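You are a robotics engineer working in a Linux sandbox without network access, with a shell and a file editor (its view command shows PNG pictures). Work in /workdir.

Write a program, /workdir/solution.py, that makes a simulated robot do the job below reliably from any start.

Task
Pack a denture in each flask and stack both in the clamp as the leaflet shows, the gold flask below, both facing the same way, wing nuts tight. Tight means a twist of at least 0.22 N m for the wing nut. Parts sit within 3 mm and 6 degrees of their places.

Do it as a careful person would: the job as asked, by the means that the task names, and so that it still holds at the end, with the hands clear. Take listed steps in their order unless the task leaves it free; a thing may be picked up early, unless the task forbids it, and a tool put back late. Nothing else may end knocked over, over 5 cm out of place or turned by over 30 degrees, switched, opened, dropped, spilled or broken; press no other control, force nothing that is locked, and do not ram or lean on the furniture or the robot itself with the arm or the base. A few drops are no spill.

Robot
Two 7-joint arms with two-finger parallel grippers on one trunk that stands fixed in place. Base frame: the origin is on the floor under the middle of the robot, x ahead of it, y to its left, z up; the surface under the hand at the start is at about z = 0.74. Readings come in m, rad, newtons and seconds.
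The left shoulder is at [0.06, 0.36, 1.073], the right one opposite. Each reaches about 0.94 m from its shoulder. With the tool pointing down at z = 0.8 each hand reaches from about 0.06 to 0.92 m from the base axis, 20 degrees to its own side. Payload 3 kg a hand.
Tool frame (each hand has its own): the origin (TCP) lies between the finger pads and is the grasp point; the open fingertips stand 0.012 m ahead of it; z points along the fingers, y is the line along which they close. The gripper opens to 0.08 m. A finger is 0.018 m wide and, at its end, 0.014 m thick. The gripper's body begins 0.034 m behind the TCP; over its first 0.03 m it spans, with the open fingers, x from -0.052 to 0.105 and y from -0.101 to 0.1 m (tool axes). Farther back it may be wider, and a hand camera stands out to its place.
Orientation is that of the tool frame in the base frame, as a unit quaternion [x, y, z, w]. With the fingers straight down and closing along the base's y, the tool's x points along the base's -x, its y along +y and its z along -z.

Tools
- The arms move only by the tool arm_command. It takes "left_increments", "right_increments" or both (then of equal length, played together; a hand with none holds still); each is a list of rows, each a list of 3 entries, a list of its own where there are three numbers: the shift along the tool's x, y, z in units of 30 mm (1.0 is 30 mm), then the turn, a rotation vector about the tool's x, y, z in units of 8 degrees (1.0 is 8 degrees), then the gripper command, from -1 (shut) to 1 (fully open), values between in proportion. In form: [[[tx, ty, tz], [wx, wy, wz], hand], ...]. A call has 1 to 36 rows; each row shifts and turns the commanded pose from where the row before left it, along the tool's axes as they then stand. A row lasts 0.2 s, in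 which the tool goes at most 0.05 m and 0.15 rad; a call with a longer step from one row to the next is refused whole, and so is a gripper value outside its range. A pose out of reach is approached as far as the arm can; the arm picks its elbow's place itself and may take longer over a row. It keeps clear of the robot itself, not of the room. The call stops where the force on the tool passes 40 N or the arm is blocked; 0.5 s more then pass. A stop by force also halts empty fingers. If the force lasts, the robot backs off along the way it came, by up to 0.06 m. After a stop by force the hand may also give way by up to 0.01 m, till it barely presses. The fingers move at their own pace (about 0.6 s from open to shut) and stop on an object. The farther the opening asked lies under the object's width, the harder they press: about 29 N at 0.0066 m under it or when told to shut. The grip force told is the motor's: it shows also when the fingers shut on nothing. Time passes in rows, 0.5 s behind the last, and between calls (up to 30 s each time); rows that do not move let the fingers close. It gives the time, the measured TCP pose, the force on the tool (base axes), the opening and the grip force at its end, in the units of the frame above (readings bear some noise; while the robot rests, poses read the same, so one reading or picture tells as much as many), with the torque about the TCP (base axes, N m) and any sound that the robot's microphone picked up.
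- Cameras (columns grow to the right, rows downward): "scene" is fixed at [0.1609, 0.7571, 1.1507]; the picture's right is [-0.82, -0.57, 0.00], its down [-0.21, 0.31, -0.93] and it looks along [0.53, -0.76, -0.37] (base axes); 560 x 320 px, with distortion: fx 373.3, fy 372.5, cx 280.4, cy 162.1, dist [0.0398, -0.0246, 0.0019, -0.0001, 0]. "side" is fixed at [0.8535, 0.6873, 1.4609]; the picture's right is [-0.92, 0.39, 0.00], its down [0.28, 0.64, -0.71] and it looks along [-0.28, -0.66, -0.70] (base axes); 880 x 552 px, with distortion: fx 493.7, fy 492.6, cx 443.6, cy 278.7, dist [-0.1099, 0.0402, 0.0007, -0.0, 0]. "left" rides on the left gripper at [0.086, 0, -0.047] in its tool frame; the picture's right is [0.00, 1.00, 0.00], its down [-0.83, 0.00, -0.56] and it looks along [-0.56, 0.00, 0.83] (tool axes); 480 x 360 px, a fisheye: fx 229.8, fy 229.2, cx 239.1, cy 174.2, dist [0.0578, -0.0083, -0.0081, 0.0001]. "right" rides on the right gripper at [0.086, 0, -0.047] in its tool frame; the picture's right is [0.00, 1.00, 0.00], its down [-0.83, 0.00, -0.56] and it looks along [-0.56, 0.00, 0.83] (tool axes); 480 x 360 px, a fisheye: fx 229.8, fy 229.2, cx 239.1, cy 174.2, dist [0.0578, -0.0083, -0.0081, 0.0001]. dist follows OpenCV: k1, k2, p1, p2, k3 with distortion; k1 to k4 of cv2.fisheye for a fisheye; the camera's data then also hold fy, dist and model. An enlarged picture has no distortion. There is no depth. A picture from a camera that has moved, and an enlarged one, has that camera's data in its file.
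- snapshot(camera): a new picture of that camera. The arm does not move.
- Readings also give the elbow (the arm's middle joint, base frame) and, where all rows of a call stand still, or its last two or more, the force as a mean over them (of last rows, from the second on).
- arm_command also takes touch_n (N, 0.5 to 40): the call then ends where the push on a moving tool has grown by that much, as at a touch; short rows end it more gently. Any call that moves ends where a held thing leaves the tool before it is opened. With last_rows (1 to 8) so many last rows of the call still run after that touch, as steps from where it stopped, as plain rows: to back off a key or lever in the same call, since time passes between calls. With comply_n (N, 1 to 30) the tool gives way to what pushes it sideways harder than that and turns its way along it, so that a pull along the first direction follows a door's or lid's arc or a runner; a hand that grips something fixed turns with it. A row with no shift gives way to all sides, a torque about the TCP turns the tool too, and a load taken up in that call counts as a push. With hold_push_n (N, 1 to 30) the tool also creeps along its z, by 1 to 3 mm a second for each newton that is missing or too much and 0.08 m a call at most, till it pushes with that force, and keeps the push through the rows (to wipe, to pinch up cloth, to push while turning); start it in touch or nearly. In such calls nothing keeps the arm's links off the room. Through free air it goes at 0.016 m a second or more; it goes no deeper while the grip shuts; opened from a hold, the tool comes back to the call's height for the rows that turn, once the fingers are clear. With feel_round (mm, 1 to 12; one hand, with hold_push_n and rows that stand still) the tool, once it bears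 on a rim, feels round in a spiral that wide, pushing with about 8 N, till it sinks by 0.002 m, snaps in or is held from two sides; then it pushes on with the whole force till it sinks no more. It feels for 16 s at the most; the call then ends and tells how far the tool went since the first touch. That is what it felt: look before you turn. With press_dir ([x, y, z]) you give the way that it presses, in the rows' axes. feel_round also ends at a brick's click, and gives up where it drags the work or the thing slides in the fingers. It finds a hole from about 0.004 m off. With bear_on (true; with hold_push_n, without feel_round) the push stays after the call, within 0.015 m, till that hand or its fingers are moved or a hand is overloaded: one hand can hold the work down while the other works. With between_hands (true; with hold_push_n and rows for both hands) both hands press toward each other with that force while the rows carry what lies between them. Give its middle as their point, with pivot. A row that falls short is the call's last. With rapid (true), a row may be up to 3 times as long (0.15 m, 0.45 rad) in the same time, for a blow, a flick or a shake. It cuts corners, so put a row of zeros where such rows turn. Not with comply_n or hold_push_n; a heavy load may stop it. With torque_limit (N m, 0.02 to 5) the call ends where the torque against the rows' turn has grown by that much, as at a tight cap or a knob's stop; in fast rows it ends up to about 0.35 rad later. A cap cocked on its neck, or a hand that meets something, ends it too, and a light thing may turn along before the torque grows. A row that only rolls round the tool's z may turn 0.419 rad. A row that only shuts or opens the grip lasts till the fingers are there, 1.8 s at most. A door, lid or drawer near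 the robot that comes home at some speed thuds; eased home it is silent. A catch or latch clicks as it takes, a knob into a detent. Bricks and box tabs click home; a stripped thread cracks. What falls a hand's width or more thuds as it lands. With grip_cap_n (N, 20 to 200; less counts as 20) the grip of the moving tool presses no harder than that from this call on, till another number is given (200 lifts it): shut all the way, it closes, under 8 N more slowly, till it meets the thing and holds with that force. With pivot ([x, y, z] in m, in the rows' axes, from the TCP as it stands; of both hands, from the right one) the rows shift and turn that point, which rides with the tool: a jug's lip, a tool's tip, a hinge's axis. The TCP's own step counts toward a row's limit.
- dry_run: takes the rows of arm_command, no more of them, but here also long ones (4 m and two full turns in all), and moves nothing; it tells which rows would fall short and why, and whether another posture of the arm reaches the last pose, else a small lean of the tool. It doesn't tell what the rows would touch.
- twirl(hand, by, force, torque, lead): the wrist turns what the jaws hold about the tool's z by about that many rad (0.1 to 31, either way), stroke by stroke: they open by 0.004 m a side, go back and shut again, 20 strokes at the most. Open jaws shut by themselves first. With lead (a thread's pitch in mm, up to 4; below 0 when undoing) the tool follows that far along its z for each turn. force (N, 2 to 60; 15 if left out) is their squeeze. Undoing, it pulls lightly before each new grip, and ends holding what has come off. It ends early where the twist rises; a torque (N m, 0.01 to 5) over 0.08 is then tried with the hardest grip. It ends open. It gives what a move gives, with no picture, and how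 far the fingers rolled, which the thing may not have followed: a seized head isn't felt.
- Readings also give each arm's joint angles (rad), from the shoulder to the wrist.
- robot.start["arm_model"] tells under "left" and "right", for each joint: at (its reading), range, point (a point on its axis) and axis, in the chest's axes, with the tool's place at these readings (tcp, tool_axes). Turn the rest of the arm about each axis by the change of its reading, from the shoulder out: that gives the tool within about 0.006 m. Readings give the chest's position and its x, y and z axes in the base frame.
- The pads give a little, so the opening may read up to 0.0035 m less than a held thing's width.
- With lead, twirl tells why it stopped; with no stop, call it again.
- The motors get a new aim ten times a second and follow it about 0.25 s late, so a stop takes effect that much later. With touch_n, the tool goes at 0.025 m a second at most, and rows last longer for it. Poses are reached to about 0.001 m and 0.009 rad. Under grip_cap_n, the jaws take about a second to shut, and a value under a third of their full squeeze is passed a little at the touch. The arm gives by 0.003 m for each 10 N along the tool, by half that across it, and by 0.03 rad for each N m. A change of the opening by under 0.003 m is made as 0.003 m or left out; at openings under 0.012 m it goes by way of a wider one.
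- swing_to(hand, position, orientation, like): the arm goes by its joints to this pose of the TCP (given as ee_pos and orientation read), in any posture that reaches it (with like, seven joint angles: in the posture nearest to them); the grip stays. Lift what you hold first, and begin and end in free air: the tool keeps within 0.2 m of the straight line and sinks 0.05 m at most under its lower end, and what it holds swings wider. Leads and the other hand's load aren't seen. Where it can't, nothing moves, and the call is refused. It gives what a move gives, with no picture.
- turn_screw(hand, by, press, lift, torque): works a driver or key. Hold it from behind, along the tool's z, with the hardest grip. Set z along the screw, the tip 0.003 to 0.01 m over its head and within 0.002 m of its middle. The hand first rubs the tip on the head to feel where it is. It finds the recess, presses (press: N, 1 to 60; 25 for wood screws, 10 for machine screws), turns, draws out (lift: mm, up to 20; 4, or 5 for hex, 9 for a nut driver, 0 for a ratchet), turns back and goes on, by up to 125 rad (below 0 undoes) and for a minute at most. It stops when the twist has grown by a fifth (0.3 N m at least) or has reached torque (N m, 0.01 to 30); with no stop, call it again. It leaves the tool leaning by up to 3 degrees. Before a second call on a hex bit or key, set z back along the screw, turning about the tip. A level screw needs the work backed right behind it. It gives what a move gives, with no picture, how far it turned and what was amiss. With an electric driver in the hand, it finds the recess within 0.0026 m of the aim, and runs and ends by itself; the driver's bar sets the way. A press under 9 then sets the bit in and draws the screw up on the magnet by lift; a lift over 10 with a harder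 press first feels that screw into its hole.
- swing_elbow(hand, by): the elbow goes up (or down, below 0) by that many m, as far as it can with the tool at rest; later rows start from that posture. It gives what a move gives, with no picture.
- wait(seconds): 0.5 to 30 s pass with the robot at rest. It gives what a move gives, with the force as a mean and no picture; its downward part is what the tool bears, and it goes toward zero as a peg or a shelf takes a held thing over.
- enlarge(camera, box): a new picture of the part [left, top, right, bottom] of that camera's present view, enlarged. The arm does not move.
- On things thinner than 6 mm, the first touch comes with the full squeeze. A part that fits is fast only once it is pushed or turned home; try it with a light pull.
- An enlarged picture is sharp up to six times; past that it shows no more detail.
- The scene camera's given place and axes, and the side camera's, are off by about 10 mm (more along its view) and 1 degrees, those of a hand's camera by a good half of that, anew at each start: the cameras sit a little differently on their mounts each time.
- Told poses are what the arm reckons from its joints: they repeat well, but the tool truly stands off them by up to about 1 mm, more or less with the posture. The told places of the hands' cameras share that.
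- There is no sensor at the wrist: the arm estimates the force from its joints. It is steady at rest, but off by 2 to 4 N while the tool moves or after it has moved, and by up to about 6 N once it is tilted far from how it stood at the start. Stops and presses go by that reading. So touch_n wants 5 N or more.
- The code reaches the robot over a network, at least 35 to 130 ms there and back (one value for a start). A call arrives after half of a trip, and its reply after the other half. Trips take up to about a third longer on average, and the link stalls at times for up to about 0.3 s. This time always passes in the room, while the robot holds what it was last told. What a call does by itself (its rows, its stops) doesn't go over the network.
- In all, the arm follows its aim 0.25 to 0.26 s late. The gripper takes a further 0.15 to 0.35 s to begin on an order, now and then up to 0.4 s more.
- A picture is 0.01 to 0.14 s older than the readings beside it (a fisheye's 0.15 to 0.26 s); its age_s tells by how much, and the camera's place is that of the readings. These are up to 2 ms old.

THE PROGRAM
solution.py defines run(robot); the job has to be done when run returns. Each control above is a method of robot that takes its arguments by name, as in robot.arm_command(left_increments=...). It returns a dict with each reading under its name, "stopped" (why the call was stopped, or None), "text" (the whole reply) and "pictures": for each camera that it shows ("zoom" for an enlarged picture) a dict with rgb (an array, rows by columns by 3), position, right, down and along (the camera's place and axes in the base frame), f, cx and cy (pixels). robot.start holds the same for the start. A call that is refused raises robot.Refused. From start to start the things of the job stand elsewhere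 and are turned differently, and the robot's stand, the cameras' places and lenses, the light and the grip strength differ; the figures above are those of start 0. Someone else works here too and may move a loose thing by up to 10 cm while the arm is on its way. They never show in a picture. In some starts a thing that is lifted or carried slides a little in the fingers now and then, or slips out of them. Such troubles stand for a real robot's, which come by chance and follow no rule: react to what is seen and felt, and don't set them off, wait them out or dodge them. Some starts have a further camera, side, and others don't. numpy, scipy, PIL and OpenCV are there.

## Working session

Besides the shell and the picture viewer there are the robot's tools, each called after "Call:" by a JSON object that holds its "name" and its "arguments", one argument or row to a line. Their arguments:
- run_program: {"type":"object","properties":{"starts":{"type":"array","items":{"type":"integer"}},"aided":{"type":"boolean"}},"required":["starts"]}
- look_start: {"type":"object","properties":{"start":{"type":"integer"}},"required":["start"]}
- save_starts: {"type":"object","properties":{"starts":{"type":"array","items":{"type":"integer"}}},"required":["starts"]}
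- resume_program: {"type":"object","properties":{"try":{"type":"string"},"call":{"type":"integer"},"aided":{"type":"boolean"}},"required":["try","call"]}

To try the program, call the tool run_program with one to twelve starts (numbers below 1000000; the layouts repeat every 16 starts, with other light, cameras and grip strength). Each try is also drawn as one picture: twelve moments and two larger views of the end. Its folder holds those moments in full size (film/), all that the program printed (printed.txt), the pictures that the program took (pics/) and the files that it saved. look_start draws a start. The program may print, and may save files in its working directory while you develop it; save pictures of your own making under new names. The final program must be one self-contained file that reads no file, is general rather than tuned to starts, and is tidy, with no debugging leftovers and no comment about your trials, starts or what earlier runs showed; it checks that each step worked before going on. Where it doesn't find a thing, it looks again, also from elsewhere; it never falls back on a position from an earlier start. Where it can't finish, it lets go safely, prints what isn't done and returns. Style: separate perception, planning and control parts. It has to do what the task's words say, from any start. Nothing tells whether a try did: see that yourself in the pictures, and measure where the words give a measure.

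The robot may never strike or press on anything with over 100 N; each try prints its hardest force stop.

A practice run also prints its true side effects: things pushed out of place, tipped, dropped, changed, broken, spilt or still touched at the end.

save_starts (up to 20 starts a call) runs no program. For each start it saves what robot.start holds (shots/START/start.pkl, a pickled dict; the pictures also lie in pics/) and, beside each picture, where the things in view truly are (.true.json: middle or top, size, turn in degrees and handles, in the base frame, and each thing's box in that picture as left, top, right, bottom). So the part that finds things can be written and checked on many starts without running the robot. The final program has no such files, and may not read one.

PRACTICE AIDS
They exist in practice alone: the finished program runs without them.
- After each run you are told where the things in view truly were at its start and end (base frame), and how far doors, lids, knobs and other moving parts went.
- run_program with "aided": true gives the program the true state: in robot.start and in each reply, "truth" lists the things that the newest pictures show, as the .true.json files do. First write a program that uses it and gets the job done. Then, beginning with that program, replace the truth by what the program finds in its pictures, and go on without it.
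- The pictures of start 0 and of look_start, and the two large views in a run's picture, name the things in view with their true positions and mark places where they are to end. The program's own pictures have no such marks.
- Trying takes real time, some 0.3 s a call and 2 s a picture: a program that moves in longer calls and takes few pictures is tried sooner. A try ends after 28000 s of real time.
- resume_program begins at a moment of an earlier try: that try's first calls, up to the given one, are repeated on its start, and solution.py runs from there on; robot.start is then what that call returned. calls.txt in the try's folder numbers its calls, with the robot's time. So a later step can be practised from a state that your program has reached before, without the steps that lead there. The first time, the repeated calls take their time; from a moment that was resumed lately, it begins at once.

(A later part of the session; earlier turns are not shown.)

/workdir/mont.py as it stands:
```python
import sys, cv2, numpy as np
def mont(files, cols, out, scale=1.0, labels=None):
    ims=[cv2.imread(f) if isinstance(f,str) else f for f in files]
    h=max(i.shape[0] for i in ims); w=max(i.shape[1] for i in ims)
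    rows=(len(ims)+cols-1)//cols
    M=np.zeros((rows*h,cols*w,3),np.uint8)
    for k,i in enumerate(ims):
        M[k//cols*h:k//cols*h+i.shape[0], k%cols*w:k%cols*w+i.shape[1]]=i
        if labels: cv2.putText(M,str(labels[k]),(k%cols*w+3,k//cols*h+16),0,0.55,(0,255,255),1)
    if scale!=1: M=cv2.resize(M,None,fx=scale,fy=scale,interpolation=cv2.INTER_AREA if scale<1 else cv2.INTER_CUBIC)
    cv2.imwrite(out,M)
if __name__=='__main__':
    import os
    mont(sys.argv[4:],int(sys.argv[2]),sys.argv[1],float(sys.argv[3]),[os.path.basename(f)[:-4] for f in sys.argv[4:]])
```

```bash
cd /workdir; ls runs | tail -20; cat ms.sh; cat pv.py; cat ctx.py
```

```text
025_start8
025_start9
026_start1
026_start12
026_start13
026_start14
026_start15
026_start2
026_start29
026_start31
026_start7
026_start8
027_start1
027_start12
027_start13
027_start14
027_start15
027_start2
027_start6
027_start7
#!/bin/bash
# ms.sh RUN : mishaps per start
for d in runs/$1_start*; do echo "$d $(grep -h DONE $d/log.txt)"; grep -E "MISHAP|Error|leant on" $d/log.txt | sed -E 's/^ *//; s/TEXT.*(the (left|right) [a-z ]* leant on something, up to [0-9]* N).*/\1/; s/arm was stopped: stopped in row//' | awk '{n=$1; $1=""; if($0==p){printf " %s",n}else{printf "\n  %s: %s",substr($0,1,100),n}; p=$0}' | sed 's/MISHAP //' | grep -v '^$'; done
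"""pv.py RUN start:call ... : raw pictures"""
import sys,functools,numpy as np
from rp import replies,dec
from mont import mont
a=dict(x.split('=') for x in sys.argv[2:] if '=' in x)
R=functools.lru_cache(1)(lambda st:{n:r for n,_,_,r in replies(f'/workdir/runs/{sys.argv[1]}_start{st}')})
ims=[];lab=[]
for x in sys.argv[2:]:
    if ':' in x:
        st,n=x.split(':'); n=int(n)
        while not R(st)[n]['pictures']: n-=1
        ims.append((255*(dec(R(st)[n])['pictures']['zoom']['rgb'][:,:,::-1]/255.)**.75).astype(np.uint8)); lab.append(f'{st}:{n}')
mont(ims,int(a.get('cols',4)),'/workdir/tmp/m.png',float(a.get('s',.62)),lab)
"""ctx.py RUN start:from-to ...: log lines between calls"""
import sys,re
for a in sys.argv[2:]:
    st,r=a.split(':'); lo,hi=map(int,r.split('-')); n=0; print('==',a)
    for l in open(f'/workdir/runs/{sys.argv[1]}_start{st}/log.txt'):
        m=re.match(r'  #(\d+)|STEP .* call (\d+)',l); n=int(m[1] or m[2]) if m else n
        if lo<=n<=hi and not l.startswith(('Trouble','Not done')) and '/track' not in l and 'check_lo/' not in l and 'look_bac/' not in l and 'fit_part/look' not in l:
            print(re.sub(r' d\[.*|-?0\.0 -?0\.0 (?=\S+\])','',l.strip())[:150 if 'survey' not in l else 0] or '#%d survey '%n+' '.join(x for x in l.split()[2:] if not x.endswith('0.00'))[-230:])
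```

```bash
cd /workdir; ./ms.sh 027; grep -h "pick pressure" runs/027_*/log.txt runs/025_*/log.txt | cut -c1-170
```

```text
runs/027_start1 
   the plaster mould slipped out of the fingers: #177
   something is in the way of the right hand: #279
   the plaster mould slipped out of the fingers: #377
   the plaster mould isn't where it was: #462
   something is in the way of the right hand: #561 #668 #775 #882
runs/027_start12 
   the pressure bar can't be made out in the fingers: #532 #535
   the pressure bar won't go home: #657 #776 #903 #1021 #1140 #1263 #1383
runs/027_start13 DONE t=2112 cpu=365 mishaps 3
   the right forearm leant on something, up to 5 N: #602 #603
   no washer in sight: #692
   something is in the way of the wing nut: #911
   the fingers missed the wing nut: #941
runs/027_start14 DONE t=1502 cpu=175 mishaps 0
runs/027_start15 DONE t=1955 cpu=312 mishaps 6
   the flask bottom isn't where it was: #102
   the knock-out disc slipped out of the fingers: #221
   something is in the way of the left hand: #367
   the knock-out disc slipped out of the fingers: #451
   the pressure bar can't be made out in the fingers: #646
   the pressure bar slipped out of the fingers: #647
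runs/027_start2 DONE t=1588 cpu=156 mishaps 0
runs/027_start6 DONE t=1580 cpu=155 mishaps 2
   the plaster mould slipped out of the fingers: #187
   the flask top slipped out of the fingers: #233
runs/027_start7 DONE t=1835 cpu=253 mishaps 3
   the knock-out disc isn't seated: #361
   the pressure bar isn't where it was put: #517
   no pressure bar in sight: #599
  pick pressure bar [706.4 69.3 740.0|0.0 0.0 92.9] left lean 50 cost 25.7 ((60, 0, 6), 90) -> [30.5 0.0 60.2|43.9 0.0 0.0]
  pick pressure bar [450.9 -34.8 740.0|0.0 0.0 88.6] right lean 0 cost 4.2 ((-15, 0, 6), 90) -> [-15.0 0.0 13.5|-0.0 0.0 0.0]
  pick pressure bar [390.4 -79.6 740.0|0.0 0.0 -0.1] left lean 0 cost 4.3 ((-15, 0, 6), 90) -> [-15.0 0.0 13.5|-0.0 0.0 0.0]
  pick pressure bar [390.7 -59.0 740.0|0.0 0.0 90.9] right lean 0 cost 4.2 ((-15, 0, 6), 90) -> [-15.0 0.0 13.5|-0.0 0.0 0.0]
  pick pressure bar [551.3 -141.7 740.0|0.0 0.0 119.9] right lean 0 cost 4.2 ((-15, 0, 6), 90) -> [-15.0 0.0 13.5|-0.0 0.0 0.0]
  pick pressure bar [389.7 -79.9 740.0|0.0 0.0 -0.1] left lean 0 cost 4.3 ((-15, 0, 6), 90) -> [-15.0 0.0 13.5|-0.0 0.0 0.0]
  pick pressure bar [390.0 -59.0 740.0|0.0 0.0 89.2] right lean 0 cost 4.2 ((-15, 0, 6), 90) -> [-15.0 0.0 13.5|-0.0 0.0 0.0]
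  pick pressure bar [389.2 -79.3 740.0|0.0 0.0 29.7] right lean 0 cost 4.2 ((-15, 0, 6), 90) -> [-15.0 0.0 13.5|-0.0 0.0 0.0]
  pick pressure bar [745.9 15.7 740.0|0.0 0.0 90.1] right lean 45 cost 21.3 ((-60, 0, 6), 90) -> [34.7 -0.0 56.7|40.5 0.0 -180.0]
  pick pressure bar [701.7 24.5 740.0|0.0 0.0 92.1] right lean 0 cost 4.4 ((-15, 0, 6), 90) -> [-15.0 0.0 13.5|-0.0 0.0 0.0]
  pick pressure bar [755.8 14.3 740.0|0.0 0.0 89.2] left lean 50 cost 21.9 ((60, 0, 6), 90) -> [27.5 0.0 59.4|43.9 0.0 0.0]
  pick pressure bar [536.3 230.7 740.0|0.0 0.0 64.4] left lean 0 cost 4.2 ((-15, 0, 6), 90) -> [-15.0 0.0 13.5|-0.0 0.0 0.0]
  pick pressure bar [696.2 65.6 740.0|0.0 0.0 90.0] right lean 0 cost 6.2 ((0, 0, 6), 90) -> [0.0 0.0 15.3|-0.0 0.0 0.0]
  pick pressure bar [701.1 66.0 740.0|0.0 0.0 85.9] left lean 50 cost 21.9 ((60, 0, 6), 90) -> [27.5 0.0 59.4|43.9 0.0 0.0]
  pick pressure bar [700.4 -21.7 740.0|0.0 0.0 86.9] right lean 30 cost 13.5 ((-45, 0, 6), 90) -> [32.5 -0.0 36.9|28.6 0.0 -180.0]
  pick pressure bar [390.1 -80.6 740.0|0.0 0.0 60.0] right lean 0 cost 4.0 ((-15, 0, 6), 90) -> [-15.0 0.0 13.5|-0.0 0.0 0.0]
  pick pressure bar [689.2 83.0 740.0|0.0 0.0 88.6] left lean 45 cost 18.2 ((60, 0, 6), 90) -> [31.7 0.0 56.3|40.5 0.0 0.0]
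  pick pressure bar [753.9 56.7 740.0|0.0 0.0 87.4] left lean 22 cost 8.2 ((-30, 0, 6), 90) -> [-33.6 0.0 3.1|21.5 0.0 0.0]
  pick pressure bar [653.4 54.5 740.0|0.0 0.0 84.7] right lean 45 cost 18.6 ((-60, 0, 6), 90) -> [31.7 -0.0 56.3|40.5 0.0 -180.0]
  pick pressure bar [696.1 65.4 740.0|0.0 0.0 90.0] right lean 0 cost 6.1 ((0, 0, 6), 90) -> [0.0 0.0 15.3|-0.0 0.0 0.0]
  pick pressure bar [696.5 64.9 740.0|0.0 0.0 90.0] left lean 20 cost 9.7 ((15, 0, 6), 90) -> [-22.6 0.0 8.1|19.6 0.0 -180.0]
  pick pressure bar [704.6 50.2 740.0|0.0 0.0 88.2] right lean 40 cost 21.5 ((-60, 0, 6), 90) -> [35.6 -0.0 52.8|36.8 0.0 -180.0]
  pick pressure bar [692.8 -58.1 740.0|0.0 0.0 86.3] right lean 45 cost 18.7 ((-60, 0, 6), 90) -> [31.7 -0.0 56.3|40.5 0.0 -180.0]
  pick pressure bar [701.5 66.0 740.0|0.0 0.0 85.9] right lean 45 cost 19.1 ((-60, 0, 6), 90) -> [34.7 -0.0 56.7|40.5 0.0 -180.0]
  pick pressure bar [701.1 -20.9 740.0|0.0 0.0 86.0] right lean 45 cost 18.6 ((-60, 0, 6), 90) -> [31.7 -0.0 56.3|40.5 0.0 -180.0]
  pick pressure bar [693.0 74.8 740.0|0.0 0.0 93.1] right lean 45 cost 20.4 ((-60, 0, 6), 90) -> [34.7 -0.0 56.7|40.5 0.0 -180.0]
```

```bash
cd /workdir; python ctx.py 027 12:505-560
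```

```text
== 12:505-560
#505 => look_bac 0.84* 0.83 [604.4 74.8 877.6|90.4]
STEP 12 pressure bar call 505 t=687 cpu=100
pick pressure bar [706.4 69.3 740.0|92.9] left lean 50 cost 25.7 ((60, 0, 6), 90) -> [30.5 0.0 60.2|43.9 0.0 0.0]
#510 => track 0.97* 0.97 [707.3 69.0 740.6|92.9]
#512 => track 0.96* 0.92 [708.4 70.0 740.3|92.7]
#516 open_to 0.0 gap 39.9 N 27 F[-1. -1.  1.] [705.1 136.1 754.7|1.9 -43.6 -92.6]
#519 => check_lo 0.57 0.66* [28.4 -1.4 62.7|45.6 4.0 -0.9]
#519 => check_lo 0.57 0.66* [28.4 -1.4 62.7|45.6 4.0 -0.9]
REFUSED swing_to it found no way there; nothing moved
#529 => track 0.92* 0.91 [605.6 11.7 946.6|90.3]
#529 => track 0.91* 0.91 [606.3 136.0 945.9|89.0]
#531 => check_lo 0.14* 0.15 [28.0 -2.8 62.3|45.8 2.0 1.6]
#532 => check_lo 0.14 0.15 0.16 0.32* [-12.8 5.4 69.0|57.1 1.1 -3.8]
#532 MISHAP the pressure bar can't be made out in the fingers
#534 => check_lo 0.11* 0.11 [28.2 -0.8 62.4|45.6 4.3 -1.3]
#535 => check_lo 0.11 0.11 0.13 0.33* [-17.1 0.1 68.7|56.7 3.2 2.5]
#535 MISHAP the pressure bar can't be made out in the fingers
REFUSED swing_to it found no way there; nothing moved
#536 TEXT '0.473]\nleft_elbow: [0.2181, 0.1321, 1.245]\nleft hand out of reach, approached as far as the arm can: row 11 (row 11: the arm would meet t
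#537 TEXT '0.473]\nleft_elbow: [0.2181, 0.1321, 1.245]\nleft hand out of reach, approached as far as the arm can: row 1 (row 1: the arm would meet the
#539 lower 132.7 F[-0.9 -0.6 -1.2]
#540 open_to 46.0 gap 46.0 N 0 F[-1. -0. -0.] [447.6 -102.4 896.0|0.9 44.0 89.7]
#548 inspect/fit_anyh BAR 0.25 [405.7 -55.2 753.8|88.7]
#548 inspect/fit_anyh BAR 0.35 [411.7 -42.0 750.6|-39.1 -0.1 88.6]
```

```bash
cd /workdir; grep -H "out of reach" runs/027_*/log.txt runs/025_*/log.txt | sed -E 's/TEXT.*(left|right) hand out of reach, approached as far as the arm can/\1/' | cut -c1-150 | head -40; grep -H "STOP" runs/027_*/log.txt | grep -v "torque" | cut -c1-140 | head -60
```

```text
runs/027_start12/log.txt:  #536 left: row 11 (row 11: the arm would meet the other arm;'
runs/027_start12/log.txt:  #537 left: row 1 (row 1: the arm would meet the other arm; s'
runs/027_start1/log.txt:  #176 STOP stopped (left hand): the held thing left the tool; the commanded pose is now the measured one
runs/027_start1/log.txt:  #376 STOP stopped in row 3 (right hand): the held thing left the tool; the commanded pose is now the measured one
runs/027_start12/log.txt:  #166 STOP stopped in row 6 (left hand): the force on the tool passed its limit at 40 N (the readings are from aft
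runs/027_start12/log.txt:  #650 STOP stopped in row 2 (right hand): it sank and bears again, or is held from two sides; the commanded pose i
runs/027_start12/log.txt:  #653 STOP stopped in row 2 (right hand): it sank and bears again, or is held from two sides; the commanded pose i
runs/027_start12/log.txt:  #656 STOP stopped in row 2 (right hand): it sank and bears again, or is held from two sides; the commanded pose i
runs/027_start12/log.txt:  #769 STOP stopped in row 2 (left hand): it sank and bears again, or is held from two sides; the commanded pose is
runs/027_start12/log.txt:  #772 STOP stopped in row 2 (left hand): it sank and bears again, or is held from two sides; the commanded pose is
runs/027_start12/log.txt:  #775 STOP stopped in row 2 (left hand): it sank and bears again, or is held from two sides; the commanded pose is
runs/027_start12/log.txt:  #896 STOP stopped in row 2 (right hand): it sank and bears again, or is held from two sides; the commanded pose i
runs/027_start12/log.txt:  #899 STOP stopped in row 2 (right hand): it sank and bears again, or is held from two sides; the commanded pose i
runs/027_start12/log.txt:  #902 STOP stopped in row 2 (right hand): it sank and bears again, or is held from two sides; the commanded pose i
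runs/027_start12/log.txt:  #1014 STOP stopped in row 2 (right hand): it sank and bears again, or is held from two sides; the commanded pose 
runs/027_start12/log.txt:  #1017 STOP stopped in row 2 (right hand): it sank and bears again, or is held from two sides; the commanded pose 
runs/027_start12/log.txt:  #1020 STOP stopped in row 2 (right hand): it sank and bears again, or is held from two sides; the commanded pose 
runs/027_start12/log.txt:  #1133 STOP stopped in row 2 (left hand): it sank and bears again, or is held from two sides; the commanded pose i
runs/027_start12/log.txt:  #1136 STOP stopped in row 2 (left hand): it sank and bears again, or is held from two sides; the commanded pose i
runs/027_start12/log.txt:  #1139 STOP stopped in row 2 (left hand): it sank and bears again, or is held from two sides; the commanded pose i
runs/027_start12/log.txt:  #1256 STOP stopped in row 2 (right hand): it sank and bears again, or is held from two sides; the commanded pose 
runs/027_start12/log.txt:  #1259 STOP stopped in row 2 (right hand): it sank and bears again, or is held from two sides; the commanded pose 
runs/027_start12/log.txt:  #1262 STOP stopped in row 2 (right hand): it sank and bears again, or is held from two sides; the commanded pose 
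runs/027_start12/log.txt:  #1376 STOP stopped in row 2 (right hand): it sank and bears again, or is held from two sides; the commanded pose 
runs/027_start12/log.txt:  #1379 STOP stopped in row 2 (right hand): it sank and bears again, or is held from two sides; the commanded pose 
runs/027_start12/log.txt:  #1382 STOP stopped in row 2 (right hand): it sank and bears again, or is held from two sides; the commanded pose 
runs/027_start14/log.txt:  #156 STOP stopped in row 6 (right hand): the force on the tool passed its limit at 40 N (the readings are from af
runs/027_start15/log.txt:  #221 STOP stopped in row 3 (left hand): the held thing left the tool; the commanded pose is now the measured one
runs/027_start15/log.txt:  #451 STOP stopped in row 4 (right hand): the held thing left the tool; the commanded pose is now the measured one
runs/027_start15/log.txt:  #647 STOP stopped in row 6 (left hand): the held thing left the tool; the commanded pose is now the measured one
runs/027_start15/log.txt:  #1033 STOP stopped in row 2 (left hand): it sank and bears again, or is held from two sides; the commanded pose i
runs/027_start6/log.txt:  #186 STOP stopped in row 1 (left hand): the held thing left the tool; the commanded pose is now the measured one
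runs/027_start6/log.txt:  #233 STOP stopped in row 3 (left hand): the held thing left the tool; the commanded pose is now the measured one
runs/027_start6/log.txt:  #733 STOP stopped in row 2 (left hand): it sank and bears again, or is held from two sides; the commanded pose is 
```

```bash
cd /workdir; cat t5.py; cat t4.py; cat rp.py
```

```text
from dv import *
import sys,os
for st in map(int,sys.argv[1:]):
    J=Job.__new__(Job); sc=J.scene=scene(st); sc.read_clutter(sc.clutter); out=[]; t=time.time(); J.steps=leaflet_steps(); hauled=np.zeros(3)
    J.inspect=lambda *a:True
    d=lambda tr:f"{tr.side[0]}{tr.cost:.0f}/{np.arccos(-tr.tool[2,2].clip(-1))/DEG:.0f}" if tr else 'NONE'
    def aside(x):
        global hauled
        p=plan_detour(x,sc.obstacles(x)); s=d(p)
        for how in 'hss':
            if hemmed_in(x,p):
                if how=='h':
                    b=next((o for o in sc.loose if o.kind is BOARD and distance(o.pose,x.pose)<.11),None)
                    if not b: continue
                    R=sc.riders(b,.5); pl=plan_haul(x,b,sc,[m for m in np.c_[circle(.042)[::3],np.zeros(8)]-hauled if np.linalg.norm(m)>.02],p.cost-5 if p else np.inf)
                    if not pl: s+=' nohaul'; continue
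                    L=[r for r in sc.riders(b) if r not in R]
                    for r in R+[b]: r.pose=nudged(r.pose,pl[1])
                    for r in L:
                        if not r.overlap(b) and tilt_of(r.pose)<1.3: r.pose=levelled(r.pose,TABLE_Z)
                    for r in sc.riders(b):
                        if r not in R+L: r.pose=nudged(r.pose,pl[1]); s+=' pushes'
                    hauled=hauled+pl[1]; s+=' HAUL%s%s'%((pl[1][:2]*1000).round(),d(pl[0]))
                else:
                    pl=not p and plan_sweep(x,sc.obstacles(x))
                    if not pl: s+=' nosweep'; break
                    m=(pl[2]-pl[1])[:3,3]*.9; x.pose=nudged(x.pose,m); s+=' SWEEP%s'%(m[:2]*1000).round()
                p=plan_detour(x,sc.obstacles(x)); s+='='+d(p)
        if p: q=resting_places(p.side,x.kind,p.grip,p.held,sc.obstacles(x)).best(p.side,p.grip,p.held)[1]; s+='t%.0f'%(tilt_of(q)/DEG); x.pose=levelled(q,TABLE_Z)
        return s
    for step in J.steps:
        th=J.find(step); seat=J.seat_of(step); s=th.kind.name.split()[-1][:3]+'(%.0f,%.0f):'%tuple(th.middle[:2]*1000)
        if step.kind in (DISC,MOULD,DENTURE) and len(sc.stack)<6 and th.middle[1]<.1: s+='WRONG'
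        for r in sc.riders(th): s+='R'+aside(r)+' '
        for k in range(2):
            ob=sc.obstacles(th); P=Places(J.targets(th,seat),ob); tr=tilt_of(th.pose)<8*DEG and plan_pinch(th,ob,P.cost,th.kind is NUT)
            de=tr and tr.cost>12 and not k and plan_detour(th,ob)
            if k or tr and not (de and (de.cost+8<tr.cost or hemmed_in(th,de))): break
            s+=('!'+d(tr) if tr else '')+'D'+aside(th)+'>'
        if not tr or tr.cost>10 or s[-1]!=':': out.append(s+d(tr))
        th.pose=nearest_twin(CLAMP,seat,P.best(tr.side,tr.grip,tr.held)[1]) if tr else seat; sc.loose.remove(th); sc.stack.append(th)
    print(st,f'{time.time()-t:.0f}s',*out,flush=True)
from dv import *
import sys
for st in map(int,sys.argv[1:]):
    S=survey(st); sc=Scene(); t=time.time(); sc.read_survey([S[i:i+3] for i in range(0,36,3)]); T=truth(st); out=[];err=[]
    for c in sc.things+sc.doubtful:
        m=[x for x in T if c.kind.name.split()[-1] in x['name'] and np.hypot(*(c.middle-x['centre'])[:2])<.01 and ('gold' not in x['name'] or c.colour=='gold')]
        if c.kind.small: out.append(f"{'?'*(c in sc.doubtful)}{c.kind.name[:2]}{c.score:.2f}({c.middle[0]:.2f},{c.middle[1]:.2f},{(c.pose[2,3]-.74)*1000:.0f})t{tilt_of(c.pose)/DEG:.0f}")
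        elif m: err.append((c.score,np.hypot(*(c.middle-m[0]['centre'])[:2])*1000,abs(wrap(yaw_of(c.pose)-m[0]['yaw']*DEG,c.kind.period or 1e-9))/DEG))
    err=np.array(err); print(st,f'{time.time()-t:.0f}s n={len(err)} min={err[:,0].min():.2f} err',err[:,1:].max(0).round(1),*out,flush=True)
    pack=lambda L:[(((CLAMP,)+KINDS).index(t.kind),t.colour,t.pose,t.score) for t in L]
    pickle.dump((pack(sc.things),sc.clutter),open(f'tmp/scene{st}.pkl','wb'))
"""replay(run dir, state glob or None, upto call): re-runs a try offline; returns (module, list of locate calls)"""
import sys,glob,pickle,types,cv2,numpy as np,io,contextlib
from mont import mont
def replies(d):
    f=open(d+'/replies.pkl','rb'); out=[]
    while True:
        try: out.append(pickle.load(f))
        except Exception: return out
def dec(r): return dict(r,pictures={c:dict(p,rgb=cv2.imdecode(p['rgb'],1)) for c,p in r['pictures'].items()})
def replay(d,first=0,last=1e9,new=False,quiet=True):
    d=glob.glob('/workdir/runs/'+d)[0]; m=types.ModuleType('sol'); sys.modules['sol']=m; src=open(d+'/solution.py').read()
    if new: src=open('/workdir/lib.py').read()+src[src.index('\n# ---------------- dev wrapper'):]
    exec(compile(src,'sol','exec'),m.__dict__); R={n:(name,r) for n,name,kw,r in replies(d)}
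    class Fake(m._Rec):
        def __init__(s,n): s.n=n; s.f=None; s.t=0; s.Refused=KeyboardInterrupt; s.start=dec(R[min(R)][1])
        def __getattr__(s,name):
            def call(**kw):
                s.n+=1
                if s.n not in R or s.n>last or R[s.n][0]!=name: raise m._Stop
                return dec(R[s.n][1])
            return call
    states=[(int(f[:-4].split('_')[-1]),f) for f in glob.glob(d+'/state_*.pkl')]; n,f=max([s for s in states if s[0]<=first],default=(0,None))
    L=[]; m._HOOK[0]=lambda *a:L.append(a) if a[0]>=first else None; m._trace(); rec=m._R[0]=Fake(n)
    with contextlib.redirect_stdout(io.StringIO() if quiet else sys.stdout):
        try:
            m.job=m._loads(open(f,'rb').read(),rec) if f else m.Job(rec)
            m._resume(m.job)
        except (m._Stop,m.Mishap): pass
    return m,L
def show(L,cols=4,scale=0.8,raw=False,every=False):
    from dv import draw
    ims=[];lab=[]
    for n,name,mesh,pics,g,a,k,fit in L:
        for p in (pics if every else pics[-1:]):
            ims.append(draw(p,[] if raw else [(mesh,fit.pose)],k=1 if scale<=1 else 2)); lab.append('%d %s %.2f'%(n,name,fit.score))
    mont(ims,cols,'/workdir/tmp/m.png',scale if scale<=1 else scale/2,lab)
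if __name__=='__main__':
    a=dict(x.split('=') for x in sys.argv[4:]); m,L=replay(sys.argv[1],int(sys.argv[2]),int(sys.argv[3]),'new' in a,'v' not in a)
    show(L,int(a.get('cols',4)),float(a.get('s',.75)),'raw' in a,'all' in a)
```

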